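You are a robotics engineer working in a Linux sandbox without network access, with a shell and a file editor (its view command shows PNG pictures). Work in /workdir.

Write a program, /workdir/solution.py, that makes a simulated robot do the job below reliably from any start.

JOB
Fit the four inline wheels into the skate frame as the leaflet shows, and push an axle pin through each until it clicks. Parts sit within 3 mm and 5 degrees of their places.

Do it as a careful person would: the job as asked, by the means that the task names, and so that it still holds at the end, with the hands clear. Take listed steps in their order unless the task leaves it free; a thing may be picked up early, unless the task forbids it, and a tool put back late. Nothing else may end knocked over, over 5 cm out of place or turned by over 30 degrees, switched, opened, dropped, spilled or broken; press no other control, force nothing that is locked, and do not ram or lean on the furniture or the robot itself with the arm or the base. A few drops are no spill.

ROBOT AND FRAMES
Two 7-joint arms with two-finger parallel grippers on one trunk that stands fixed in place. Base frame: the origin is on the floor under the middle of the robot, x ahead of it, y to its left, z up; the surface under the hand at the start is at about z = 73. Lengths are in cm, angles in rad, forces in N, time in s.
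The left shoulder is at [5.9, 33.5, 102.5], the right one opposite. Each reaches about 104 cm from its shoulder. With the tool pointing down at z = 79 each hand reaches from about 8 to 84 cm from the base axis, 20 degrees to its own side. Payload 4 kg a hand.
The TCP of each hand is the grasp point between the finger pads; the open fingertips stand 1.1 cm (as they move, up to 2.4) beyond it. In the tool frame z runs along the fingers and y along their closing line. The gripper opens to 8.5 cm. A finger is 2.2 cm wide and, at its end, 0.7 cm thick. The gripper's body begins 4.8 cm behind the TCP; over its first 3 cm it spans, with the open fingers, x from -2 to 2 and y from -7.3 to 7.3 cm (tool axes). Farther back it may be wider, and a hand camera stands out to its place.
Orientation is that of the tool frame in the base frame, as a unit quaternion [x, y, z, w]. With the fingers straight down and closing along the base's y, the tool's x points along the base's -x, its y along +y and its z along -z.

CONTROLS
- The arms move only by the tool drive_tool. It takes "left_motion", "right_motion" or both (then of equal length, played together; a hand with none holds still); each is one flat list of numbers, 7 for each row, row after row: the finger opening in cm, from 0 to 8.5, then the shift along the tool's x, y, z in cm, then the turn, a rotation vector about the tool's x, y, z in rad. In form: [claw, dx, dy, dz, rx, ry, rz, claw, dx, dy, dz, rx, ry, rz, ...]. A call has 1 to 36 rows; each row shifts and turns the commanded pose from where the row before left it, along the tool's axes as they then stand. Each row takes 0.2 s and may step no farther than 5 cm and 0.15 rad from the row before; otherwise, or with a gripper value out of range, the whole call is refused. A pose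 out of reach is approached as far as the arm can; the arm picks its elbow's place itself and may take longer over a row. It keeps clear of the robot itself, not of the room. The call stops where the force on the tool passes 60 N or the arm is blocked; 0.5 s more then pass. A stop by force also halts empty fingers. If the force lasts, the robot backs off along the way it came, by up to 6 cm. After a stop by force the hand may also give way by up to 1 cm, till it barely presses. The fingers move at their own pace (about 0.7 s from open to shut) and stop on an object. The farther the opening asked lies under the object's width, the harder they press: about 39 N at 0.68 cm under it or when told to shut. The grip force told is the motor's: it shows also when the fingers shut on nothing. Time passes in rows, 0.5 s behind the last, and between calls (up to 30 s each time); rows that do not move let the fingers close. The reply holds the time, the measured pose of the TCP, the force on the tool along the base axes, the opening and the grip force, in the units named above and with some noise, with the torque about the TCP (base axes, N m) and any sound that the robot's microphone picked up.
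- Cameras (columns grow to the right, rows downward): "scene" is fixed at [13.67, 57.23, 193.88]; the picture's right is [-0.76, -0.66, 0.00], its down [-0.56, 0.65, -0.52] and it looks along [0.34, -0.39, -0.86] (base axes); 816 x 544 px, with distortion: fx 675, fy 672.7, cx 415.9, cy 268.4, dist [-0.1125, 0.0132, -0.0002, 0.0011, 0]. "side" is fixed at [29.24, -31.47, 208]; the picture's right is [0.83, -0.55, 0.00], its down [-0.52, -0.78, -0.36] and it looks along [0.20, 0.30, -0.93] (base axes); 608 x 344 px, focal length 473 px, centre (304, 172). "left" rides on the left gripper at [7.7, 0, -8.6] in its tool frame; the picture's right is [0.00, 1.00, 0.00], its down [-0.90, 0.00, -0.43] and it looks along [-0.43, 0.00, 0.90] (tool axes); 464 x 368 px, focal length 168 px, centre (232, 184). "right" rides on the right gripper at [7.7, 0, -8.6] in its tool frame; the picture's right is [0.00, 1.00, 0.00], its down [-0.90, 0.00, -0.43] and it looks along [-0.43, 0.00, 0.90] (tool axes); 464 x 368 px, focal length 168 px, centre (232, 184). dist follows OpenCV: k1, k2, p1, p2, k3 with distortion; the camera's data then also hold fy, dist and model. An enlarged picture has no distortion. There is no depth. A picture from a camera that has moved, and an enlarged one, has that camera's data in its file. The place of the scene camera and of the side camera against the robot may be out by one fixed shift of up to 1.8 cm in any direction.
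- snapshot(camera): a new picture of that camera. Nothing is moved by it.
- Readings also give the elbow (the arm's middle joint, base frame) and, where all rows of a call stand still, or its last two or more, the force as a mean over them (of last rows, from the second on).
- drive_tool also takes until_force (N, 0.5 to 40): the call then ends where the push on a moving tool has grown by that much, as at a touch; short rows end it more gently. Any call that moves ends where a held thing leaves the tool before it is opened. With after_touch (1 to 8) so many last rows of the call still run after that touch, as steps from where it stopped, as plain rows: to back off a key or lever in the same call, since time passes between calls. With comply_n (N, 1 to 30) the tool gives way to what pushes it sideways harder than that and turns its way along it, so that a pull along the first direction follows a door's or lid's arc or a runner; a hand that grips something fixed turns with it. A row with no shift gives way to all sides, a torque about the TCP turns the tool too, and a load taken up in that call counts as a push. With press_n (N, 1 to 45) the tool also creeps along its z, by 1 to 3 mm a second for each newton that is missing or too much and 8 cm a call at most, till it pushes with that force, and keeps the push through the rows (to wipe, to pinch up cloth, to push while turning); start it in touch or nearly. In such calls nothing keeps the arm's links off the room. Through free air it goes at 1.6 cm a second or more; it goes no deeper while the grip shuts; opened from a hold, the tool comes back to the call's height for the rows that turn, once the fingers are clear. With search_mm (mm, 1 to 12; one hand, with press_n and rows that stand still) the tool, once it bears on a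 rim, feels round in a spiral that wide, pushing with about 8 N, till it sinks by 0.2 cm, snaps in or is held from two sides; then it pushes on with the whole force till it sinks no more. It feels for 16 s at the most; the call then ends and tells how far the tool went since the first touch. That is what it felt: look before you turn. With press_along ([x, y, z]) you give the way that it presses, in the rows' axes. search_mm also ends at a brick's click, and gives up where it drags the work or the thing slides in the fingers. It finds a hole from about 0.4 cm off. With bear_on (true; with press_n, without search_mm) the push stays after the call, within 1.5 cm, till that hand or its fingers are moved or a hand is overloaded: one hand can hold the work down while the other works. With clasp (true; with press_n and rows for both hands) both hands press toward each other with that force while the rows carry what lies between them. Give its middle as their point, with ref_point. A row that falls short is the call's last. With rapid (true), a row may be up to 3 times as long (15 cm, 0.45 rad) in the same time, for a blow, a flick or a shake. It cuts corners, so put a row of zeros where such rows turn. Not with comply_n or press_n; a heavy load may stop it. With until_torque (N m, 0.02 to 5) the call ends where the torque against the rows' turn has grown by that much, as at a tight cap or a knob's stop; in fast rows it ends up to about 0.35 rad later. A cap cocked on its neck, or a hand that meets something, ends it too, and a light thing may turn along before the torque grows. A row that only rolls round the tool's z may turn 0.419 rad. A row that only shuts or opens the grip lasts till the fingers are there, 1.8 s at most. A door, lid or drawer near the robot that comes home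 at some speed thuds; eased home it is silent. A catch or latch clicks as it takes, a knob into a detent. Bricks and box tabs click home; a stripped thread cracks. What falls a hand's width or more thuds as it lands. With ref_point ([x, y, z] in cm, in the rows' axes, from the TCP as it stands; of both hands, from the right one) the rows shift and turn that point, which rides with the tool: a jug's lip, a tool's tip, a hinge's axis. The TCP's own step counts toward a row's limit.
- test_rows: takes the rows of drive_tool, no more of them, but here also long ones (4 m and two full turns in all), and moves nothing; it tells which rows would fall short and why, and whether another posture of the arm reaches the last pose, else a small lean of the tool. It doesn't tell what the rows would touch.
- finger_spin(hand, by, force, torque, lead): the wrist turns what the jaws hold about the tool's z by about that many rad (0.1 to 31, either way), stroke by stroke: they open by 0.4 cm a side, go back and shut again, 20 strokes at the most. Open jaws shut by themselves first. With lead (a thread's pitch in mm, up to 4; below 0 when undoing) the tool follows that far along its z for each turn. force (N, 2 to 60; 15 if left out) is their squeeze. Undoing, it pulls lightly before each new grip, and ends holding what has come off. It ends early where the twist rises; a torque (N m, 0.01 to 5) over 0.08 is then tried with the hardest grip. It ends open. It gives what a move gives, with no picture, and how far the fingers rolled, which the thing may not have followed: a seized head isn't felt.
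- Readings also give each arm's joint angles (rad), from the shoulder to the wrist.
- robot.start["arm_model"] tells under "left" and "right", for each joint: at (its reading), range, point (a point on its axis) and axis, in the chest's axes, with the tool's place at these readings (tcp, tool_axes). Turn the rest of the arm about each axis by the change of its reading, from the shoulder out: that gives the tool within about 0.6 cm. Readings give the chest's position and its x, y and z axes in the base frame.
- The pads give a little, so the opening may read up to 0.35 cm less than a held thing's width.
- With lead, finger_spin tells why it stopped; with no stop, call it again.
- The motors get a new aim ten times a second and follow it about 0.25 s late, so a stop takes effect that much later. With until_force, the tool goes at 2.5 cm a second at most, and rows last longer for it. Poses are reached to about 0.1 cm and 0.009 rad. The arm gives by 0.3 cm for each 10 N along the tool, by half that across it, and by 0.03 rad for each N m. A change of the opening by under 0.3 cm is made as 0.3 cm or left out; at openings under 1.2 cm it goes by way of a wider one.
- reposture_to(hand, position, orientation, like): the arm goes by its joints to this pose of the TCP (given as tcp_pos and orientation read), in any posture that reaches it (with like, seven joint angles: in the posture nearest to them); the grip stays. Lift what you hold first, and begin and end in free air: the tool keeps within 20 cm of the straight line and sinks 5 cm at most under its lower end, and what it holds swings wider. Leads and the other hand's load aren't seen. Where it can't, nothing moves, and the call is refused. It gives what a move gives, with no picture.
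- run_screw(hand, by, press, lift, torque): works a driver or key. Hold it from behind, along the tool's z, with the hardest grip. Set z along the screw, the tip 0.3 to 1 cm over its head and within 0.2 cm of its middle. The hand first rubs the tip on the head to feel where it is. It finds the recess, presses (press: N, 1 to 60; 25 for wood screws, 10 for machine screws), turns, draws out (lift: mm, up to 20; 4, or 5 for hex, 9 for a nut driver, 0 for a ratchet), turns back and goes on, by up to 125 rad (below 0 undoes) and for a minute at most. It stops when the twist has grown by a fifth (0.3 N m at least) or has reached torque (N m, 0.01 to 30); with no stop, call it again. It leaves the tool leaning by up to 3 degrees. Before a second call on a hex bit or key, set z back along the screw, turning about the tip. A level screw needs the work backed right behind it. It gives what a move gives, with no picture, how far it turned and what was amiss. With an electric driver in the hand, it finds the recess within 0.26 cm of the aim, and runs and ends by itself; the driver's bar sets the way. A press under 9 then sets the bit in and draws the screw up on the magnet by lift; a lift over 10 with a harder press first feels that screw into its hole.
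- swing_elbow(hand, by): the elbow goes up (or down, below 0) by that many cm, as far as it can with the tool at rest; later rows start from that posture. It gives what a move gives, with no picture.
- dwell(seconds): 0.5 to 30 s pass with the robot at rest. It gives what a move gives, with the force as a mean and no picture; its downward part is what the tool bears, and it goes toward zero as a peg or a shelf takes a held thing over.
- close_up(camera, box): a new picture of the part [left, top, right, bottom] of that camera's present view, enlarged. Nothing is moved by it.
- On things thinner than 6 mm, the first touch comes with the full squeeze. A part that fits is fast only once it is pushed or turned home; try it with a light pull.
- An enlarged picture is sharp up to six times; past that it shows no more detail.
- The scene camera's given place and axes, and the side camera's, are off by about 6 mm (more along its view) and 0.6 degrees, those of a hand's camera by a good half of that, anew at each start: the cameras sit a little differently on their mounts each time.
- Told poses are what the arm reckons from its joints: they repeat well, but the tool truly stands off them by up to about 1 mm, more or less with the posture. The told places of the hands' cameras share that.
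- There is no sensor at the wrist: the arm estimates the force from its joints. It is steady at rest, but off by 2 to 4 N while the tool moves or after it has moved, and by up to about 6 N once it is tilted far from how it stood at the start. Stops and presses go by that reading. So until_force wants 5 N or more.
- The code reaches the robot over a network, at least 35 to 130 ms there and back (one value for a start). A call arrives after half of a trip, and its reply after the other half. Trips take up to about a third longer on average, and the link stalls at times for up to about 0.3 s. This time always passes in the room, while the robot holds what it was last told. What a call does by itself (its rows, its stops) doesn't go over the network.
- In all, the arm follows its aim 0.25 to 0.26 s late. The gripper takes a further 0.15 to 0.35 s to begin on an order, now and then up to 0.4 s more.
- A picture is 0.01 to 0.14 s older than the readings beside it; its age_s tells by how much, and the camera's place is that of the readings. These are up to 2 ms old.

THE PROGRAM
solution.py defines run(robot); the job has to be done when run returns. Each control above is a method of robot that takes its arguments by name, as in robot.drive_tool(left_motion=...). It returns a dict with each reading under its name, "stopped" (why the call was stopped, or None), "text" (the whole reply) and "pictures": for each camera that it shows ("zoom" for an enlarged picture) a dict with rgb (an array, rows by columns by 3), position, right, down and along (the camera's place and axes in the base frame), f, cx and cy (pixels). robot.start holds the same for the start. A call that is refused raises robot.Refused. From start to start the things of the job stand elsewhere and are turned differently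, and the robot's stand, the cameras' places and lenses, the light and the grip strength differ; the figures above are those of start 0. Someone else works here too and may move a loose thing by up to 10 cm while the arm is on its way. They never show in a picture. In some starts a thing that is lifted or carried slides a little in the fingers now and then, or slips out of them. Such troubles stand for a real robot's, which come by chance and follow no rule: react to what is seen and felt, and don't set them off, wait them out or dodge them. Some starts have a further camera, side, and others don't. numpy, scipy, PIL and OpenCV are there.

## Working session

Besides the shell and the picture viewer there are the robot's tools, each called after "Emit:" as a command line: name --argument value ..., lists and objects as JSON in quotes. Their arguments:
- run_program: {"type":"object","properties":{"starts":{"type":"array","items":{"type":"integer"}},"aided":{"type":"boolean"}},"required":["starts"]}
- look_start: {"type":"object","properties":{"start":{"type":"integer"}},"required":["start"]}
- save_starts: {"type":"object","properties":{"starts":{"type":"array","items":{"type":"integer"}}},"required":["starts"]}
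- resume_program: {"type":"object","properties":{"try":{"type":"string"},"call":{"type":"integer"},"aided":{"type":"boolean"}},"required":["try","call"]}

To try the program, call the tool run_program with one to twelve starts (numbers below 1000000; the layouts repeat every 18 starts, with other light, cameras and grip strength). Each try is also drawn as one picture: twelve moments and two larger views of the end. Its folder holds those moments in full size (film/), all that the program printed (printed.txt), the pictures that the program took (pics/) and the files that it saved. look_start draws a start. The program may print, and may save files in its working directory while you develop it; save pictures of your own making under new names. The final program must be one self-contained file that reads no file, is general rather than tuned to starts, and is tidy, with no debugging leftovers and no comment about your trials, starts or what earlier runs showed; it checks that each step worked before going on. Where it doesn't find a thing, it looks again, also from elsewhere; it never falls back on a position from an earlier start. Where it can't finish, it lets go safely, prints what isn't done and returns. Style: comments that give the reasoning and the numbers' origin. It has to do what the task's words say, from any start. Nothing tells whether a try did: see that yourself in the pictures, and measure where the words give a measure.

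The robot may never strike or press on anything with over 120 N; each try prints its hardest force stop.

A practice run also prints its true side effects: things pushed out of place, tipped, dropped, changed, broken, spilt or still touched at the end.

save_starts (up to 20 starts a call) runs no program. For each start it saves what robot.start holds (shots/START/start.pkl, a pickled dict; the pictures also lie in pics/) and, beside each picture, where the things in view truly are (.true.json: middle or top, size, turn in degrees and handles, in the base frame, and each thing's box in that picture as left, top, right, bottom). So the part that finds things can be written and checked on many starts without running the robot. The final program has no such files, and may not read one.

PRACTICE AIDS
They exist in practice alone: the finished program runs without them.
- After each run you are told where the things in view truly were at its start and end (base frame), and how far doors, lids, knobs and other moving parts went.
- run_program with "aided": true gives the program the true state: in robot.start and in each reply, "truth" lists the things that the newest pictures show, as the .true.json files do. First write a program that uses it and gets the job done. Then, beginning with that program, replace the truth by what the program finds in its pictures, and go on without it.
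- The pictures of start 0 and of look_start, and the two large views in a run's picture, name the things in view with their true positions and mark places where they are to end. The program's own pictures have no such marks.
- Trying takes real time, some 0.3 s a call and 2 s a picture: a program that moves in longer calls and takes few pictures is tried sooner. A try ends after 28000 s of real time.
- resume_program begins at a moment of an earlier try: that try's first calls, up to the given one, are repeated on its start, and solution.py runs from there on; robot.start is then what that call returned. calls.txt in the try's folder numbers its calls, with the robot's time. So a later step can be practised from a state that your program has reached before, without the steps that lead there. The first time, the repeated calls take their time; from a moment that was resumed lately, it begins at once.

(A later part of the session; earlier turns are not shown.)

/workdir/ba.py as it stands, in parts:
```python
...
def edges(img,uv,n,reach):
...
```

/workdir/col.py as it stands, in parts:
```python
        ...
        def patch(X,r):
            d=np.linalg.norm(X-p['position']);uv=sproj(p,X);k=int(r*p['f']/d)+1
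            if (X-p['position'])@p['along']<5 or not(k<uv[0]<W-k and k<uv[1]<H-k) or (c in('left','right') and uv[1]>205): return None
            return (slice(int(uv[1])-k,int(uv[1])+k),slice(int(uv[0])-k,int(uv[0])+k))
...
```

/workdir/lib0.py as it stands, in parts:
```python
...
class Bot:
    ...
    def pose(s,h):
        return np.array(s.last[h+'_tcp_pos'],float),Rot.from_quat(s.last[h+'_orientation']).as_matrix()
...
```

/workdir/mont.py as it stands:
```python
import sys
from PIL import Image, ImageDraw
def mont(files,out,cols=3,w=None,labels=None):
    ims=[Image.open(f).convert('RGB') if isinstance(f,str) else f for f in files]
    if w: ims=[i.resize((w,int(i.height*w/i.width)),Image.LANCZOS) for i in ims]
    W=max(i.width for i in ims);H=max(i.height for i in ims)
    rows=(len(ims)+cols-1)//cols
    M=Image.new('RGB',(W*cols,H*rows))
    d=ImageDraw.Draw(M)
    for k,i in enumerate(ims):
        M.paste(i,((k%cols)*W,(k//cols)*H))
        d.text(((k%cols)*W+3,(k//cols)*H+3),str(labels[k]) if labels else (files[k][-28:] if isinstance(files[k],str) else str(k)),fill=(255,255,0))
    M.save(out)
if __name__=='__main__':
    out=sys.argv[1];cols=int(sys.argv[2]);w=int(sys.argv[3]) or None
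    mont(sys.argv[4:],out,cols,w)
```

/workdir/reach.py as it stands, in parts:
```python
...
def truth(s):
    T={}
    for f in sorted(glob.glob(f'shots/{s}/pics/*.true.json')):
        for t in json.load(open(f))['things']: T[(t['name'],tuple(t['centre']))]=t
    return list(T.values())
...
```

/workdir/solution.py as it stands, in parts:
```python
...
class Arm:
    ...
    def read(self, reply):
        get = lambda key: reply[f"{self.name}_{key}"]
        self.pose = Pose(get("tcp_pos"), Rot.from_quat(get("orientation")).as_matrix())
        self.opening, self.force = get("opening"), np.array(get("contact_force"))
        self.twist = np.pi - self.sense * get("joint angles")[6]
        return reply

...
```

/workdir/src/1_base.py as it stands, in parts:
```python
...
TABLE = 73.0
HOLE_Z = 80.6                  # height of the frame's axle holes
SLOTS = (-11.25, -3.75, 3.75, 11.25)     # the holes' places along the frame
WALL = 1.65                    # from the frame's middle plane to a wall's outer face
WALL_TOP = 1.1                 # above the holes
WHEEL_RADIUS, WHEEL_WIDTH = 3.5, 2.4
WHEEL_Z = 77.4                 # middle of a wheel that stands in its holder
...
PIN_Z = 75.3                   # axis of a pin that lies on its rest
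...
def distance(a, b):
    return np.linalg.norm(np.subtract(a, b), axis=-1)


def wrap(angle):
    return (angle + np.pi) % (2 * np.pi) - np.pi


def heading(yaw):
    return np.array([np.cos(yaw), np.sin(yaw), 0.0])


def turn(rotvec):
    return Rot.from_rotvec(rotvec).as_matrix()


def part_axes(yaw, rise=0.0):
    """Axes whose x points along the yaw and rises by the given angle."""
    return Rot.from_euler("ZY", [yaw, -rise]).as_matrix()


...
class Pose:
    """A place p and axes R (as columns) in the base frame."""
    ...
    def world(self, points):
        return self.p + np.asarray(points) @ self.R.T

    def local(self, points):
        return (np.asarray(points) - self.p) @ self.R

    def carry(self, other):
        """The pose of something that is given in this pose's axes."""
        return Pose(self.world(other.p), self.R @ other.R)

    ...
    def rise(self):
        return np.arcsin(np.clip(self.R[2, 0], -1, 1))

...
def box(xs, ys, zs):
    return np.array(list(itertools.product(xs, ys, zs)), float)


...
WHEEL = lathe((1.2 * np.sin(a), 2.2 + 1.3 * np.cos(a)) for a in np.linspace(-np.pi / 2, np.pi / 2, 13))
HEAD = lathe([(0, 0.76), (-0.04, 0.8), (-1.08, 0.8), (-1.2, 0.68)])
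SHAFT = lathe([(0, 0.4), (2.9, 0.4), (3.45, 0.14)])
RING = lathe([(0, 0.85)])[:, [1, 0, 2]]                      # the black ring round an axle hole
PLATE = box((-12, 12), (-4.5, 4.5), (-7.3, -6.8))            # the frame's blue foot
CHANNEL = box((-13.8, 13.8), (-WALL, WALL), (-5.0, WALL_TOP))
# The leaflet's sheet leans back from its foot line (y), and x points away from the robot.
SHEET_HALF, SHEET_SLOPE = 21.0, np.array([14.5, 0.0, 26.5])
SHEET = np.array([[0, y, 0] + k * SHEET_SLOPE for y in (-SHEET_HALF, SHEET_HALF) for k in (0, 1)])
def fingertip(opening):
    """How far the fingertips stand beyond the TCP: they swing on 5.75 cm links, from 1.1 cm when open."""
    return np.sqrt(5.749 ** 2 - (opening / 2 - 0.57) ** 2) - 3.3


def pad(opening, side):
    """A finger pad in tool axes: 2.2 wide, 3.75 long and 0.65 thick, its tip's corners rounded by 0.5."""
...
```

```bash
cd /workdir && python3 - <<'E'
s=open('src/1_base.py').read()
s=s.replace('''CHANNEL = box((-13.8, 13.8), (-WALL, WALL), (-5.0, WALL_TOP))
''','''CHANNEL = box((-14.8, 14.8), (-WALL, WALL), (-5.0, WHEEL_RADIUS))    # its walls, with the wheels in
''')
s+='''

def gripper(opening):
    """Convex solids in tool axes that cover the pads, their links and the palm."""
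    links = [box((-2, 2), (side * opening / 2, side * (opening / 2 + 3.2)), (fingertip(opening) - 3.3, -6))
             for side in (-1, 1)]
    return [pad(opening, -1), pad(opening, 1), *links, box((-2, 2), (-7.3, 7.3), (-7.8, -4.8))]
'''
open('src/1_base.py','w').write(s)
E
cat > src/2_vision.py <<'E'
# ---------------------------------------------------------------- pictures

# Where a hand camera nominally sits, in tool axes; its own axes are right, down and along.
MOUNT = Pose([7.69, 0.0, -8.6], np.array([[0, 1, 0], [-0.9028, 0, -0.4301], [-0.4301, 0, 0.9028]]).T)
HAND_PICTURE, HAND_FOCUS = np.array([464, 368]), 168.0
# Hue range in degrees and least saturation, once the table's wood is balanced to WOOD. Wood and
# orange share a hue and differ by saturation (about 0.4 against 0.8).
COLOURS = {"blue": (208, 245, 0.3), "teal": (150, 200, 0.35), "orange": (12, 34, 0.64),
           "red": (-20, 12, 0.45), "wood": (22, 48, 0.2)}
WOOD = np.array([175.0, 147.0, 108.0])


def sample(image, uv):
    """Reads an image at pixel places (any shape, ending in 2); pixel centres lie at halves."""
    values = cv2.remap(image, np.float32(uv - 0.5).reshape(-1, uv.shape[-2], 2), None,
                       cv2.INTER_LINEAR, borderMode=cv2.BORDER_REPLICATE)
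    return values.reshape(uv.shape[:-1] + image.shape[2:])


class View:
    """A picture, free of distortion, with the camera that took it and the solids known to be in its way."""

    def __init__(self, picture, pose=None, gains=1.0, blinds=()):
        rgb = np.float32(picture["rgb"] * gains)
        self.f, self.centre = picture["f"], np.array([picture["cx"], picture["cy"]])
        if "dist" in picture:
            lens, square = (np.array([[self.f, 0, picture["cx"]], [0, fy, picture["cy"]], [0, 0, 1]])
                            for fy in (picture["fy"], self.f))
            rgb = cv2.undistort(rgb, lens, np.array(picture["dist"]), None, square)
        self.rgb = cv2.GaussianBlur(rgb, (0, 0), 0.6)
        self.size = np.array(rgb.shape[1::-1])
        self.pose = pose or Pose(picture["position"], np.array([picture[k] for k in ("right", "down", "along")]).T)
        self.blinds, self.masks = list(blinds), {}

    def project(self, points):
        d = self.pose.local(points)
        return self.centre + self.f * d[..., :2] / np.maximum(d[..., 2:], 1.0)

    def on_level(self, uv, z):
        rays = np.c_[(uv - self.centre) / self.f, np.ones(len(uv))] @ self.pose.R.T
        return self.pose.p + rays * ((z - self.pose.p[2]) / np.minimum(rays[:, 2:], -0.05))

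    def inside(self, uv):
        return ((uv > 3) & (uv < self.size - 3)).all(-1)

    def mask(self, colour):
        if colour not in self.masks:
            low, high, least = COLOURS[colour]
            hue, saturation, value = cv2.split(cv2.cvtColor(self.rgb, cv2.COLOR_RGB2HSV))
            self.masks[colour] = np.float32(((hue - low) % 360 < high - low) & (saturation > least) & (value > 25))
        return self.masks[colour]

    def shadow(self, solids):
        """The pixels that convex solids cover, with a margin of 3 pixels."""
        covered = np.zeros(self.size[::-1], np.float32)
        for points in solids:
            cv2.fillConvexPoly(covered, cv2.convexHull(np.int32(self.project(points))), 1)
        return cv2.dilate(covered, np.ones((7, 7)))

    def sees(self, points, past=()):
        """Which points are neither behind the hand nor behind the given solids."""
        return sample(self.shadow([*self.blinds, *past]), self.project(points)) < 0.5

    def patches(self, colour, z, leaflet):
        """Patches of a colour, laid onto the level z, as (points, area in cm2), the largest first.

        The leaflet's print and the pads' reflections show the same colours and are left out.
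        """
        mask = self.mask(colour) * (1 - self.shadow([*self.blinds, leaflet.world(SHEET)]))
        bridge = 1 + int(0.3 * self.f / (self.pose.p[2] - z))        # a highlight splits a patch by 0.3 cm
        labels = cv2.connectedComponents(cv2.dilate(np.uint8(mask), np.ones((bridge, bridge))))[1] * (mask > 0)
        found = []
        for k, area in enumerate(ndimage.find_objects(labels), 1):
            uv = np.argwhere(labels[area] == k)[:, ::-1] + [area[1].start + 0.5, area[0].start + 0.5]
            points = self.on_level(uv, z)
            depth = self.pose.local(points)[:, 2]
            if len(uv) > 5:
                found.append((points, (depth ** 3).sum() / self.f ** 2 / (self.pose.p[2] - z)))
        return sorted(found, key=lambda patch: -patch[1])


def white_balance(picture):
    """Gains that take the table's wood, the bulk of an overview, to a standard colour."""
    view = View(picture)
    wood = view.rgb[view.mask("wood") > 0]
    return WOOD / np.median(wood, axis=0) if len(wood) > 500 else 1.0


def outline(uv, count):
    """Evenly spaced spots on the convex hull of uv: a function that picks them, and outward normals."""
    first = cv2.convexHull(np.float32(uv), returnPoints=False)[:, 0]
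    second = np.roll(first, -1)
    side = uv[second] - uv[first]
    length = np.linalg.norm(side, axis=1) + 1e-9
    spots = (np.arange(count) + 0.5) / count * length.sum()
    k = np.searchsorted(np.cumsum(length), spots)
    share = ((np.cumsum(length)[k] - spots) / length[k])[:, None]
    return (lambda p: p[first[k]] * share + p[second[k]] * (1 - share)), side[k, ::-1] * [1, -1] / length[k, None]


def find_edges(view, uv, normals, colour, reach, fringe):
    """How far along each normal the best edge lies, and whether there is one.

    A colour's edge must have that colour `fringe` pixels inside and not outside (a glossy rim looks
    grey); a "dark" edge brightens outward; any other name takes any edge.
    """
    t = np.arange(-reach - fringe, reach + fringe + 0.1, 0.5)
    line = uv[:, None] + t[:, None] * normals[:, None]
    aside = normals[:, None, ::-1] * [1, -1]
    profile = sum(sample(view.rgb, line + k * aside) for k in (-1, 0, 1)) / 3
    slope = 2 * ndimage.gaussian_filter1d(profile, 1.2, axis=1, order=1, mode="nearest")
    strength = np.maximum(slope.mean(2), 0) if colour == "dark" else np.sqrt((slope ** 2).mean(2))
    score = strength * np.exp(-0.5 * (t / (reach + 1)) ** 2)
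    if colour in COLOURS:
        within = sample(view.mask(colour), line)
        score *= np.roll(within, 2 * fringe, 1) - np.roll(within, -2 * fringe, 1) > 0.5
    score *= (strength >= np.roll(strength, 1, 1)) & (strength > np.roll(strength, -1, 1)) & (abs(t) <= reach)
    k = np.clip(score.argmax(1), 1, len(t) - 2)
    a, b, c = (strength[np.arange(len(k)), k + j] for j in (-1, 0, 1))
    # A slope under 2.5 grey levels a pixel is grain.
    return t[k] + 0.25 * (a - c) / np.minimum(a - 2 * b + c, -1e-9), score.max(1) > 2.5


def fit(views, solids, start, spread, capture):
    """Moves convex solids until their outlines lie on the pictures' edges.

    solids(view, x) lists, for the parameters x, each solid's points, its colour, the number of spots
    to use and a test for spots that can be seen (None for all). `spread` is the doubt about `start`.
    Edges are sought within `capture` cm at first and ever closer. Returns x and the share of the
    outline that found its edge.
    """
    start, spread = np.array(start, float), np.array(spread, float)
    x = start.copy()
    for reach_cm in [*np.geomspace(capture, 0.06, 7), 0.06]:
        slopes, errors, widths, total, hits = [], [], [], 0, 0
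        for view in views:
            variants = [solids(view, x + nudge) for nudge in [0 * x, *np.diag(spread * 1e-3)]]
            for (points, colour, count, shown), *nudged in zip(*variants):
                pick, normals = outline(view.project(points), count)
                uv = view.project(pick(points))
                use = view.inside(uv) & (shown(pick(points)) if shown else True)
                scale = view.f / distance(points.mean(0), view.pose.p)
                reach = np.ceil(max(2.5, reach_cm * scale))
                offset, found = find_edges(view, uv, normals, colour, reach, max(3, round(0.12 * scale)))
                found &= use
                slopes.append(np.array([((view.project(pick(other[0])) - uv) * normals).sum(1)[found]
                                        for other in nudged]).T * 1e3)
                errors.append(offset[found])
                widths.append(np.full(found.sum(), reach / 3))
                total += use.sum()
                hits += (abs(offset[found]) < max(1.5, 0.06 * scale)).sum()
        slope, error, width = map(np.concatenate, (slopes, errors, widths))
        step = np.zeros(len(x))
        for _ in range(8):      # least squares, reweighted so that stray edges count for little
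            weighted = slope.T * 2 / (width ** 2 + (error - slope @ step) ** 2)
            step = np.linalg.solve(weighted @ slope + np.eye(len(x)), weighted @ error + (start - x) / spread)
        x += step * spread
    return x, hits / max(total, 40)


E
cat > src/3_finders.py <<'E'
# ---------------------------------------------------------------- finding things

def calibrate(pictures, opening):
    """A hand camera's true place in tool axes, from the outlines of the hand's own pads.

    The told place is off by some 3 mm, more than a pin's tip forgives.
    """
    def mount(x):
        return Pose(MOUNT.world(x[:3]), MOUNT.R @ turn(x[3:]))

    def solids(view, x):
        def against_room(points):       # elsewhere a pad lies against the finger's own links
            across, _, along = mount(x).world(MOUNT.local(points)).T
            return (along > fingertip(opening) - 1) | ((across < -1) & (along > fingertip(opening) - 3.5))
        return [(MOUNT.world(mount(x).local(pad(opening, side))), "dark", 120, against_room) for side in (-1, 1)]

    x, support = fit([View(p, MOUNT) for p in pictures], solids, np.zeros(6), [0.3] * 3 + [0.006] * 3, 0.8)
    return mount(x), support


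def find_leaflet(views):
    """The pose that best has paper just inside the sheet's rim and table just outside it."""
    k = np.linspace(-1, 1, 15)[:, None]
    across = np.array([0.0, 1.0, 0.0])
    inner = np.concatenate([k * 20 * across + SHEET_SLOPE / 30,
                            *(s * 20 * across + SHEET_SLOPE * (0.5 + 0.46 * k) for s in (-1, 1))])
    outer = np.concatenate([k * 20 * across - [1.5, 0, 0],
                            *(s * 23 * across + SHEET_SLOPE * (0.27 + 0.23 * k) for s in (-1, 1))])
    papers = []
    for view in views:      # paper is bright and a quarter bluer than wood; what is hidden counts for nothing
        red, green, blue = cv2.split(view.rgb / WOOD)
        paper = np.float32(((blue > 1.25 * red) & (green > 0.7)) - 0.5) * (1 - view.shadow(view.blinds))
        papers.append(cv2.GaussianBlur(np.pad(paper[1:-1, 1:-1], 1), (0, 0), 1.5))

    def best(xs, ys, yaws):
        feet = box(xs, ys, [TABLE])
        scores = np.array([sum(sign * sample(paper, view.project(feet[:, None] + rim @ part_axes(yaw).T)).mean(1)
                               for view, paper in zip(views, papers) for sign, rim in ((1, inner), (-1, outer)))
                           for yaw in yaws])
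        i, j = np.unravel_index(scores.argmax(), scores.shape)
        return Pose(feet[j], part_axes(yaws[i])), scores.max()

    rough, _ = best(np.arange(65, 110, 1.0), np.arange(-36, 37, 2.0), np.arange(-0.66, 0.67, 0.06))
    fine = np.linspace(-1, 1, 9)
    return best(rough.p[0] + 1.5 * fine, rough.p[1] + 3 * fine, rough.yaw + 0.08 * fine)


def fit_frame(view, guess, capture, open_holes=SLOTS):
    """Fits the blue foot and, in a slanting view, the rings on the near wall. Returns (pose, support)."""
    _, aside, above = guess.local(view.pose.p)
    holes = open_holes if abs(aside) - WALL > 0.3 * above else ()

    def solids(view, x):
        frame = Pose(x[:3], part_axes(x[3]))
        foot = (frame.world(PLATE), "blue", 160, lambda points: view.sees(points, [frame.world(CHANNEL)]))
        return [foot] + [(frame.world(RING + [hole, np.sign(aside) * WALL, 0]), "dark", 32, view.sees)
                         for hole in holes]

    x, support = fit([view], solids, [*guess.p[:2], HOLE_Z, guess.yaw], [1, 1, 0.05, 0.1], capture)
    return Pose(x[:3], part_axes(x[3])), support


def find_frame(view, leaflet):
    """The frame, up to a half turn, or None.

    A blue patch may be only a strip of the foot, so each of its corners is tried as the foot's corner.
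    """
    fits = []
    for points, area in view.patches("blue", TABLE + 0.8, leaflet)[:3]:
        middle, (length, width), angle = cv2.minAreaRect(np.float32(points[:, :2]))
        yaw = np.radians(angle) + (width > length) * np.pi / 2
        spare = (np.ptp(PLATE, axis=0)[:2] - sorted((length, width), reverse=True)) / 2
        if area > 15 and spare.min() > -2:
            patch = Pose([*middle, HOLE_Z], part_axes(yaw))
            fits += [fit_frame(view, Pose(patch.world(corner), patch.R), 1.2)
                     for corner in box(*((-s, s) if s > 0.7 else (0,) for s in spare), [0])]
    frame, support = max(fits, key=lambda found: found[1], default=(None, 0))
    return frame if support > 0.6 else None


def label_contrast(view, frame):
    """How much more fine print the +y wall shows at its middle, where the size label is, than beside it."""
    along, z = np.meshgrid(np.arange(-3.4, 3.41, 0.05), np.arange(-0.3, 0.31, 0.05) - 2.8)
    wall = frame.world(np.stack([along, np.full_like(z, WALL), z], -1))
    grey = np.log(sample(view.rgb, view.project(wall)).mean(2) + 5)
    fine = ndimage.gaussian_filter(grey, 1) - ndimage.gaussian_filter(grey, (1, 6))
    return fine[abs(along) < 1.2].std() / (fine[abs(along) > 1.6].std() + 0.002)


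def fit_wheel(view, colour, guess, spread, capture):
    """Fits a wheel's outline; `spread` is the doubt about its x, y, z, yaw and rise. Returns (pose, support)."""
    def solids(view, x):
        return [(Pose(x[:3], part_axes(*x[3:])).world(WHEEL), colour, 160, view.sees)]

    x, support = fit([view], solids, [*guess.p, guess.yaw, guess.rise], spread, capture)
    return Pose(x[:3], part_axes(*x[3:])), support


def find_wheels(view, colour, leaflet):
    """The wheels of a colour that stand in their holders."""
    wheels = []
    for points, area in view.patches(colour, WHEEL_Z, leaflet):
        if not 6 < area < 80:
            continue
        hull = cv2.convexHull(np.float32(view.project(points)))
        moments = cv2.moments(hull)
        middle = view.on_level(np.array([[moments["m10"], moments["m01"]]]) / moments["m00"], WHEEL_Z)[0]

        def overlap(wheel):
            shape = cv2.convexHull(np.float32(view.project(wheel.world(WHEEL))))
            common = cv2.intersectConvexConvex(hull, shape)[0]
            return common / (moments["m00"] + cv2.contourArea(shape) - common)

        guess = max((Pose(middle, part_axes(yaw)) for yaw in np.arange(0, np.pi, 0.1)), key=overlap)
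        wheel, support = fit_wheel(view, colour, guess, [1, 1, 0.05, 0.1, 0.01], 0.8)
        if support > 0.55:
            wheels.append(wheel)
    return wheels


def fit_pin(view, base, guess, spread, capture):
    """Fits a pin whose pose is given in the axes of `base`; `spread` as for a wheel. Returns (pose, support)."""
    def solids(view, x):
        pin = base.carry(Pose(x[:3], part_axes(*x[3:])))
        head = pin.world(HEAD)
        return [(head, "red", 90, None),
                (pin.world(SHAFT), "any", 60, lambda points: view.sees(points, [head]))]

    x, support = fit([view], solids, [*guess.p, guess.yaw, guess.rise], spread, capture)
    return Pose(x[:3], part_axes(*x[3:])), support


def shaft_yaw(view, head):
    """The way in which a shaft leaves a head: bare steel has more blue in it than board or wood beside it."""
    yaws = np.arange(0, 2 * np.pi, 0.04)
    strip = box(np.arange(1.6, 3.5, 0.1), np.arange(-0.7, 0.71, 0.1), [0])
    blue = sample(view.rgb[..., 2].copy(), view.project(np.array([head + strip @ part_axes(yaw).T for yaw in yaws])))
    blue = blue.reshape(len(yaws), -1, 15)
    ridge = blue[..., 4:11].mean(2) - np.maximum(blue[..., :3].mean(2), blue[..., -3:].mean(2))
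    return yaws[ndimage.gaussian_filter1d(np.percentile(ridge, 30, axis=1), 1.5, mode="wrap").argmax()]


def find_heads(view, leaflet):
    """Where red patches of a pin head's size lie, apart from the red rings in the wheels' hubs."""
    wheels = [points.mean(0) for colour in ("orange", "teal")
              for points, area in view.patches(colour, PIN_Z, leaflet) if area > 6]
    heads = [points.mean(0) for points, area in view.patches("red", PIN_Z, leaflet) if 0.7 < area < 5]
    return [head for head in heads if all(distance(head, wheel) > 4.5 for wheel in wheels)]


def find_pin(view, head):
    """The pin that belongs to a head seen from near enough, as (pose, support)."""
    yaw = shaft_yaw(view, head)
    guess = Pose(head + 0.6 * heading(yaw), part_axes(yaw))
    return fit_pin(view, Pose(np.zeros(3), np.eye(3)), guess, [0.5, 0.5, 0.05, 0.05, 0.01], 0.4)


E
cat > tv.py <<'E'
# offline test bed
for f in ('1_base','2_vision','3_finders'): exec(open(f'src/{f}.py').read())
import pickle,time
from reach import truth
from PIL import Image,ImageDraw
from mont import mont
def handview(st,h,gains=None):
    T=Pose(st[h+'_tcp_pos'],Rot.from_quat(st[h+'_orientation']).as_matrix());p=st['pictures'][h]
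    m,sup=calibrate([p],st[h+'_opening'])
    return View(p,T.carry(m),white_balance(p),[T.world(g) for g in gripper(st[h+'_opening'])]),sup
if __name__=='__main__':
  lf=pickle.load(open('v/leaf.pkl','rb'));ims=[]
  for s in range(18):
    st=pickle.load(open(f'shots/{s}/start.pkl','rb'));T=truth(s)
    (L,a),(R,b)=handview(st,'left'),handview(st,'right');sc=st['pictures']['scene']
    t=time.time();leaf,score=find_leaflet([L,R,View(sc,None,white_balance(sc))])
    out=f'{s} cal {a:.2f} {b:.2f} leaf {np.round(np.r_[leaf.p[:2]-lf[s][:2],np.degrees(leaf.yaw-lf[s][2])],1)} {score:.2f} {time.time()-t:.1f}s'
    fr=[t for t in T if t['name']=='skate frame'][0]
    for v in (L,R):
        f=find_frame(v,leaf)
        out+=' fr '+(str(np.round(np.r_[f.p[:2]-fr['centre'][:2],(np.degrees(f.yaw)-fr['yaw']+90)%180-90],1)) if f else 'None')
    for c in('orange','teal'):
        for w in find_wheels(L,c,leaf):
            t=min((t for t in T if c in t['name']),key=lambda t:distance(t['centre'],w.p))
            out+=f" {c[0]}{distance(t['centre'],w.p):.1f}/{(np.degrees(w.yaw)-t['yaw'])%180-90:.0f}"
    for v in (L,R):
      out+=' |'
      for h in find_heads(v,leaf):
        t=min((t for t in T if t['name']=='axle pin'),key=lambda t:distance(t['centre'],h));y=np.radians(t['yaw']+90)
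        p,sup=find_pin(v,h)
        out+=f" p{distance(t['centre']-1.05*heading(y),p.p):.1f}/{np.degrees(wrap(p.yaw-y)):.0f}"
    print(out)
    ims.append(Image.fromarray(np.uint8((L.rgb*(1-.5*L.shadow(L.blinds)[...,None]*[0,1,0])).clip(0,255))))
  mont(ims[:6],'v/a.png',3)
E
python3 tv.py
```

```text
0 cal 0.92 1.00 leaf [-0.1  0.7 -2.1] 1.07 0.8s fr [-0.   0.2 -0.1] fr [-0.2 -0.1 -0.4] o0.1/1 o1.0/-39 t0.3/2 t0.1/-3 | p0.5/-8 p0.5/-10 p0.4/-9 | p0.2/1 p0.1/4 p0.2/3 p0.2/2
1 cal 1.00 1.00 leaf [-0.2  1.9 -1.2] 1.02 0.7s fr [-0.  -0.1 -0.1] fr [-0.2  0.  -0.1] o0.4/-3 o0.1/1 t0.1/1 t0.2/-2 | | p0.2/-2 p0.2/-2 p0.2/3 p0.2/-2
2 cal 0.94 1.00 leaf [-0.2  0.4 -0.4] 1.30 0.6s fr [ 0.2 -0.1  0.1] fr [-0.1 -0.1  0.3] o0.1/0 o1.7/-54 t0.3/-1 t0.1/-1 | p0.3/-5 p0.2/-4 p0.3/-5 p0.2/-3 | p0.3/-5 p0.3/-3 p0.2/-3 p0.0/-3
3 cal 1.00 0.96 leaf [-0.1 -0.9  1.4] 1.04 0.5s fr [-5.  -5.4 -0.7] fr [ 0.  -0.1 -0.4] o0.2/-4 o0.3/0 t0.3/-4 t0.1/-1 | p0.2/-5 p0.2/-3 p0.3/-5 p0.2/-6 | p0.2/-3 p0.2/-2 p0.2/-3 p1.3/-156
4 cal 0.93 0.93 leaf [-0.3  0.1  0.3] 1.49 0.6s fr [ 0.1  0.1 -0.6] fr [ 0.   0.2 -0.4] o0.2/-2 o0.9/-30 t0.2/0 t0.2/-3 | p0.5/1 p0.4/-1 p0.3/-3 p0.4/-1 | p0.1/-0 p0.2/-1 p0.1/1 p0.2/3
5 cal 0.97 1.00 leaf [ 1.9  2.9 -2.2] 0.77 0.6s fr [0.  0.  0.3] fr [ 0.1 -0.1  0.1] o0.2/-4 o0.1/-0 t0.1/-0 t0.1/-3 | p0.3/2 p0.2/-9 | p0.1/3 p0.1/2 p0.2/3 p0.1/3
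6 cal 1.00 0.95 leaf [ 0.3  1.  -0. ] 0.89 0.6s fr [-0.1  0.1  0.5] fr [-0.1 -0.1  0.3] o0.3/-5 o0.1/0 t0.3/2 t0.1/-0 | p0.2/-1 p0.2/-1 p0.2/-3 p0.3/-5 | p0.1/-2 p0.2/-3 p0.2/1 p0.2/-3
7 cal 0.93 0.91 leaf [ 0.5 -0.3  0.5] 0.81 0.6s fr [ 0.1 -0.1  0.5] fr [-0.   0.  -0.4] o0.4/-6 o0.1/1 t0.1/0 t0.2/1 | p0.3/-5 p0.3/-4 p0.3/-4 p0.3/-5 | p0.0/1 p0.5/7 p0.1/-2 p0.2/1
8 cal 0.80 0.96 leaf [-1.3 -0.9 -0.7] 1.04 0.6s fr [-0.  -0.2 -0.3] fr [-0.  0.  0.] o0.5/-1 o0.3/1 t0.1/-2 t0.4/-4 | p0.3/-1 p0.3/-1 p0.3/-2 p0.5/-5 | p0.1/-3 p0.0/-0 p0.1/-0 p0.2/-4
9 cal 0.94 1.00 leaf [-0.5 -1.4  5.2] 0.88 0.5s fr [ 0.2  0.1 -0.5] fr [-0.1  0.  -0.3] o0.1/-2 o0.2/1 t0.2/2 t0.2/-1 | p0.2/-5 p1.2/-175 | p0.1/1 p0.0/-1 p0.0/-0 p0.0/-0
10 cal 0.92 0.91 leaf [-1.4  1.7  1. ] 1.13 0.6s fr [-0.1  0.1  0. ] fr [ 0.2 -0.1  0.2] o1.0/-25 o0.2/-0 t0.3/-1 t0.3/-3 | p0.4/-1 p0.3/-1 | p0.4/-1 p0.3/-1 p0.4/-4 p0.1/-1
11 cal 0.98 1.00 leaf [-0.3 -0.6 -0.8] 1.03 0.6s fr None fr [-0.   0.3 -0.4] o0.1/1 t0.4/-15 t0.2/-1 | p61.6/6 p0.2/-3 p0.1/-3 p0.2/-3 p0.0/-2 | p0.2/1 p0.2/1 p0.2/-0 p0.2/1
12 cal 0.90 0.95 leaf [ 0.5 -0.3 -1.6] 0.87 0.6s fr [-0.1 -0.9  0.6] fr [-0.  -0.1  0.5] o0.1/0 t0.3/-5 | p58.4/4 p0.3/-4 p0.3/-2 p0.5/-4 p0.4/-3 | p0.1/1 p0.0/1 p0.1/0 p0.1/1
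13 cal 1.00 0.88 leaf [ 0.2 -0.  -2.8] 1.22 0.6s fr [-0.1  0.  -0.4] fr [-0.2  0.  -0.8] o0.3/0 o0.1/2 t0.1/2 t0.1/0 | p0.1/-2 p0.1/-3 | p0.5/-2 p0.5/-4 p0.3/-1 p0.5/-5
14 cal 1.00 1.00 leaf [-1.9  1.   2.3] 0.89 0.7s fr [-0.  -0.1  0.2] fr [-0.  -0.1  0.3] o0.2/2 o0.2/1 t0.1/2 t0.2/1 | | p0.0/-0 p0.0/-0 p0.1/1 p0.0/2
15 cal 0.99 0.92 leaf [ 1.3 -1.5  1.1] 0.77 0.6s fr [ 0.1  0.1 -0.3] fr [ 0.  -0.  -0.7] o0.2/2 o1.0/-37 t0.1/-1 t0.3/-1 | p0.5/-4 p0.6/8 p0.5/-5 p0.6/-5 | p0.2/-2 p0.1/1 p0.2/-3
16 cal 0.89 0.91 leaf [-1.1 -0.3 -2.8] 1.31 0.6s fr [-0.1  0.   0.2] fr [-0.3  0.1  0.4] o0.1/-1 o0.1/-0 t0.1/-1 t0.1/-0 | | p0.5/-1 p0.3/1 p0.4/3 p0.4/1
17 cal 0.93 0.87 leaf [ 0.1 -0.  -0. ] 1.31 0.7s fr [-0.   0.2 -0.3] fr [-0.1 -0.1 -0.1] o0.4/-4 o0.1/0 t0.3/-1 t0.1/-1 | p0.5/1 p0.9/-9 p0.9/-10 | p1.2/121 p0.3/4 p0.3/5 p0.2/5
```

```bash
cd /workdir && python3 - <<'E'
from tv import *
ims=[]
for s in (0,2,4,11,12,3):
    st=pickle.load(open(f'shots/{s}/start.pkl','rb'))
    L,_=handview(st,'left')
    a=L.rgb*(1-.5*L.shadow(L.blinds)[...,None]*[0,1,0])
    m=np.stack([L.mask('red')+L.mask('orange'),L.mask('teal')+.5*L.mask('orange'),L.mask('blue')],-1)*255
    ims+= [Image.fromarray(np.uint8(a.clip(0,255))),Image.fromarray(np.uint8(m.clip(0,255)))]
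mont(ims,'v/a.png',4)
E
```

```text
(no output)
```

View /workdir/v/a.png

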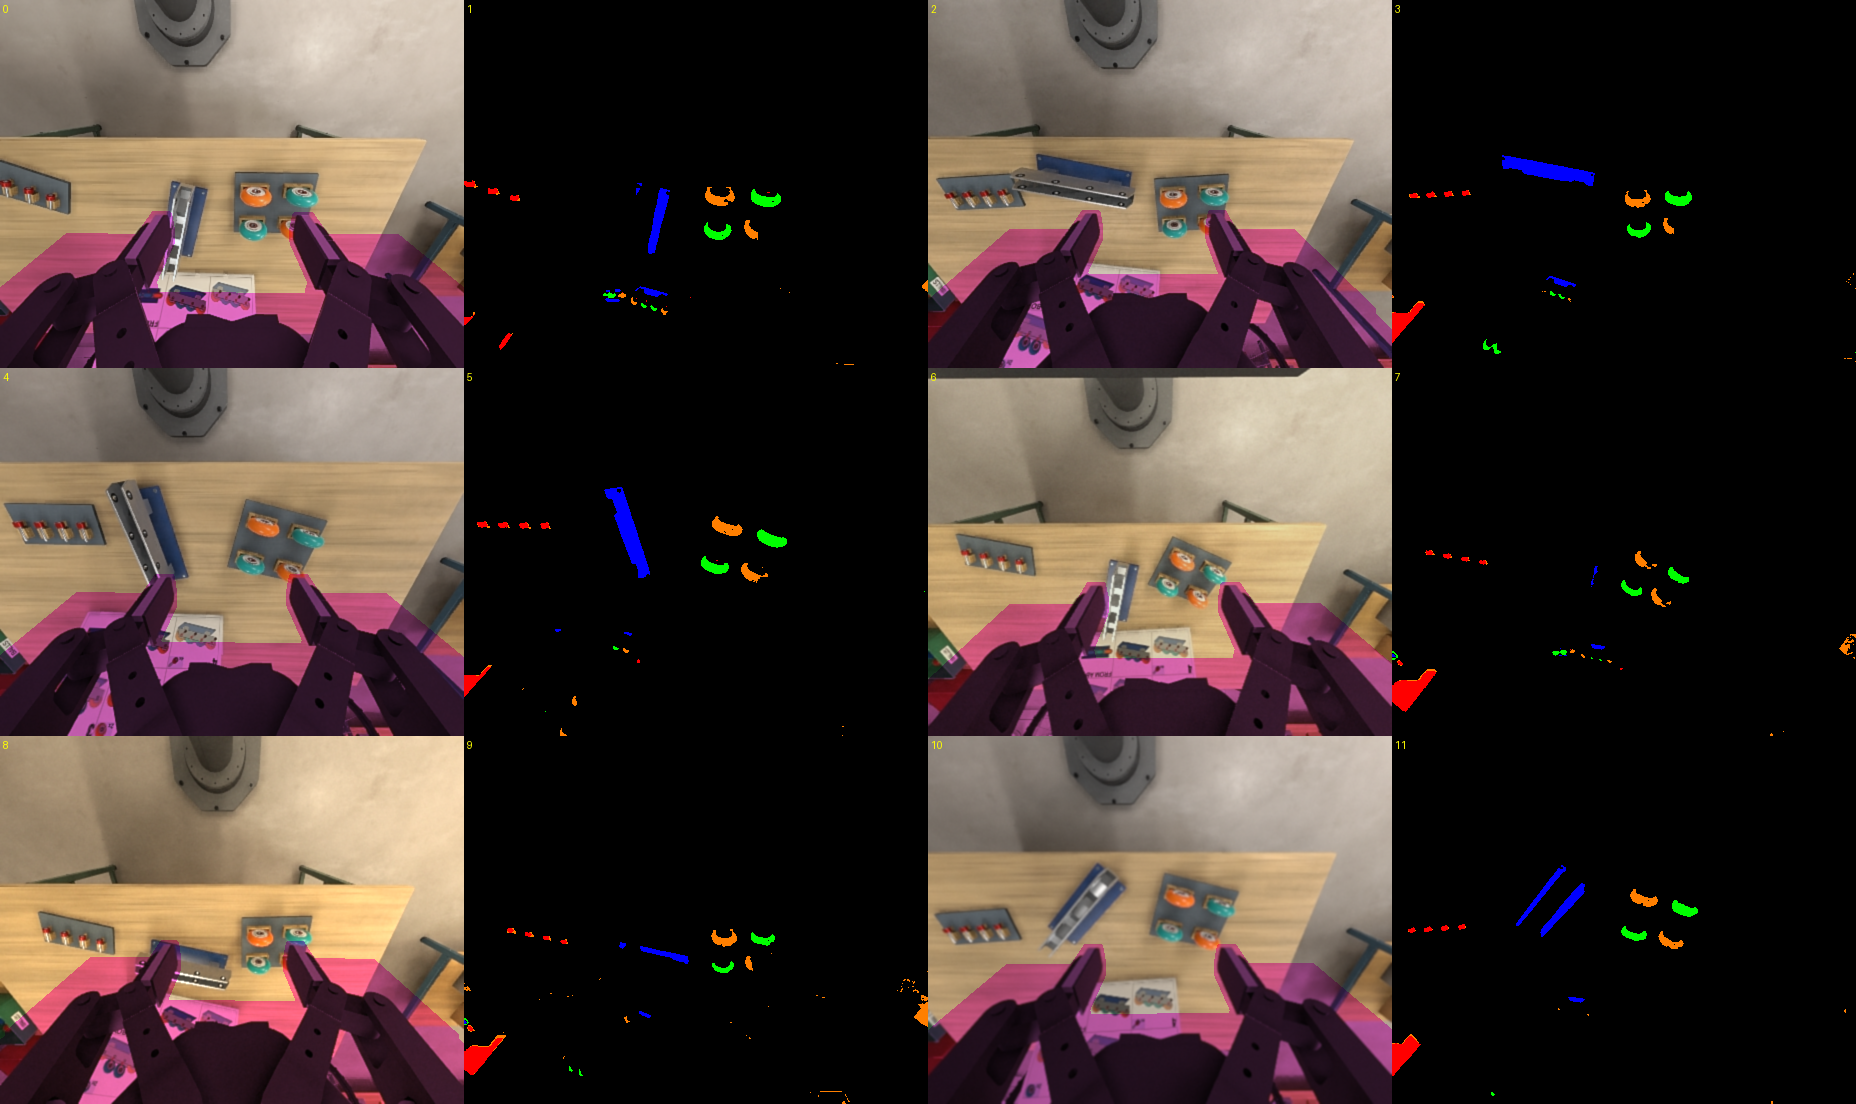

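```bash
cd /workdir && python3 - <<'E'
s=open('src/1_base.py').read()
a=s.index('def gripper(opening)')
s=s[:a]+'''def gripper(opening):
    """Convex solids in tool axes that cover the pads, their links and the palm."""
    half = opening / 2
    links = [np.r_[box((-1.7, 1.7), (side * half, side * (half + 1.7)), [fingertip(opening) - 3.7]),
                   box((-1.9, 1.9), (side * min(half, 1.8), side * 6.5), [-6.5])] for side in (-1, 1)]
    return [pad(opening, -1), pad(opening, 1), *links, box((-2, 2), (-4, 4), (-7.8, -5.7))]
'''
open('src/1_base.py','w').write(s)
s=open('src/2_vision.py').read()
a=s.index('def white_balance');b=s.index('def outline')
s=s[:a]+'''def white_balance(picture):
    """Gains that take the table's wood, the bulk of what lies ahead of the hands, to a standard colour."""
    view = View(picture)
    uv = view.project(box(np.arange(48, 78), np.arange(-40, 41), [TABLE]))
    wood = sample(view.rgb, uv)[view.inside(uv) & (sample(view.mask("wood"), uv) > 0.9)]
    return WOOD / np.median(wood, axis=0) if len(wood) > 100 else 1.0


'''+s[b:]
open('src/2_vision.py','w').write(s)
E
python3 - <<'E'
from tv import *
ims=[]
for s in range(18):
    st=pickle.load(open(f'shots/{s}/start.pkl','rb'));T=truth(s);g=lambda n:[t for t in T if t['name']==n][0]
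    out=f'{s:2d}'
    for h,bn in(('left','skate wheel board'),('right','axle pin board')):
        v,_=handview(st,h);hsv=cv2.cvtColor(v.rgb,cv2.COLOR_RGB2HSV)
        fr=g('skate frame');F=Pose([*fr['centre'][:2],HOLE_Z],part_axes(np.radians(fr['yaw'])))
        P=F.world(box(np.arange(-10,10.1,.5),(-3.8,-3.3,3.3,3.8),[-6.8]));P=P[v.sees(P,[F.world(CHANNEL)])&v.inside(v.project(P))]
        b=g(bn);B=Pose([*b['centre'][:2],73.8],part_axes(np.radians(b['yaw'])));Q=B.world(box(np.arange(-8,8.1,.5),np.array([-1,1])*(b['size'][1]/2-.9),[0]));Q=Q[v.sees(Q)]
        for X in(P,Q):
            if len(X)<3: out+=' | -';continue
            q=sample(hsv,v.project(X));out+=' | h%3.0f-%3.0f s%.2f-%.2f v%3.0f'%(*np.percentile(q[:,0],[15,85]),*np.percentile(q[:,1],[15,85]),np.median(q[:,2]))
    print(out)
    if s<2: ims.append(Image.fromarray(np.uint8((v.rgb*(1-.5*v.shadow(v.blinds)[...,None]*[0,1,0])).clip(0,255))))
for n,o in(('004_start9/p0e',1.6),('004_start9/w0a',2.39),('004_start9/p0a',3.36),('011_start9/e',7)):
    v=View(pickle.load(open(f'runs/{n}.pkl','rb')),MOUNT,1,gripper(o))
    ims.append(Image.fromarray(np.uint8((v.rgb*(1-.5*v.shadow(v.blinds)[...,None]*[0,1,0])).clip(0,255))))
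mont(ims,'v/a.png',3)
E
```

```text
 0 | h222-224 s0.34-0.42 v108 | h106-208 s0.08-0.63 v101 | h221-222 s0.45-0.49 v104 | h 35-204 s0.04-0.10 v101
 1 | h221-223 s0.38-0.46 v111 | h 24-205 s0.10-0.76 v 95 | h219-221 s0.51-0.58 v 90 | h186-203 s0.04-0.10 v 93
 2 | h218-221 s0.52-0.61 v 94 | h 96-202 s0.08-0.41 v 96 | h219-221 s0.50-0.55 v 91 | h 31-203 s0.05-0.10 v109
 3 | h223-226 s0.29-0.42 v119 | h 22-207 s0.08-0.70 v 99 | h219-221 s0.49-0.56 v 85 | h 37-202 s0.03-0.09 v108
 4 | h219-220 s0.52-0.58 v 91 | h176-208 s0.09-0.70 v 96 | h220-222 s0.45-0.52 v 96 | h182-205 s0.04-0.10 v102
 5 | h220-222 s0.38-0.52 v 99 | h136-200 s0.07-0.74 v 96 | h220-221 s0.49-0.56 v102 | h 96-205 s0.04-0.10 v106
 6 | h220-222 s0.36-0.46 v120 | h 22-204 s0.10-0.73 v 99 | h220-221 s0.46-0.52 v109 | h 33-207 s0.06-0.11 v113
 7 | h223-226 s0.29-0.43 v137 | h 23-209 s0.09-0.75 v102 | h219-221 s0.48-0.54 v102 | h200-204 s0.07-0.10 v105
 8 | h219-220 s0.50-0.56 v 93 | h163-189 s0.04-0.67 v105 | h219-221 s0.43-0.51 v 91 | h 82-191 s0.03-0.07 v 98
 9 | h219-221 s0.53-0.62 v 92 | h 24-205 s0.12-0.75 v108 | h221-223 s0.42-0.50 v 89 | h190-206 s0.02-0.08 v101
10 | h219-221 s0.52-0.59 v 93 | h126-205 s0.08-0.73 v 97 | h219-221 s0.47-0.55 v 92 | h 36-203 s0.06-0.11 v112
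11 | h222-226 s0.24-0.32 v111 | h 27-190 s0.04-0.65 v 98 | h219-221 s0.39-0.47 v 92 | h 60-189 s0.03-0.06 v102
12 | h219-222 s0.50-0.57 v 91 | h131-207 s0.06-0.35 v 97 | h222-224 s0.38-0.50 v101 | h 68-213 s0.04-0.11 v109
13 | h221-223 s0.41-0.45 v118 | h 23-207 s0.09-0.68 v 92 | h219-221 s0.53-0.59 v 74 | h 33-205 s0.06-0.09 v121
14 | h219-220 s0.53-0.60 v 97 | h153-205 s0.09-0.63 v 98 | h220-221 s0.41-0.45 v 98 | h 76-192 s0.04-0.08 v107
15 | h218-220 s0.51-0.56 v 90 | h174-205 s0.06-0.67 v103 | h220-221 s0.49-0.53 v103 | h 33-203 s0.03-0.09 v115
16 | h219-221 s0.55-0.61 v103 | h 23-210 s0.12-0.73 v101 | h219-221 s0.47-0.51 v 94 | h 41-203 s0.05-0.12 v109
17 | h218-220 s0.54-0.63 v 95 | h 23-206 s0.10-0.76 v 98 | h219-220 s0.49-0.55 v 89 | h 35-200 s0.05-0.15 v112
```

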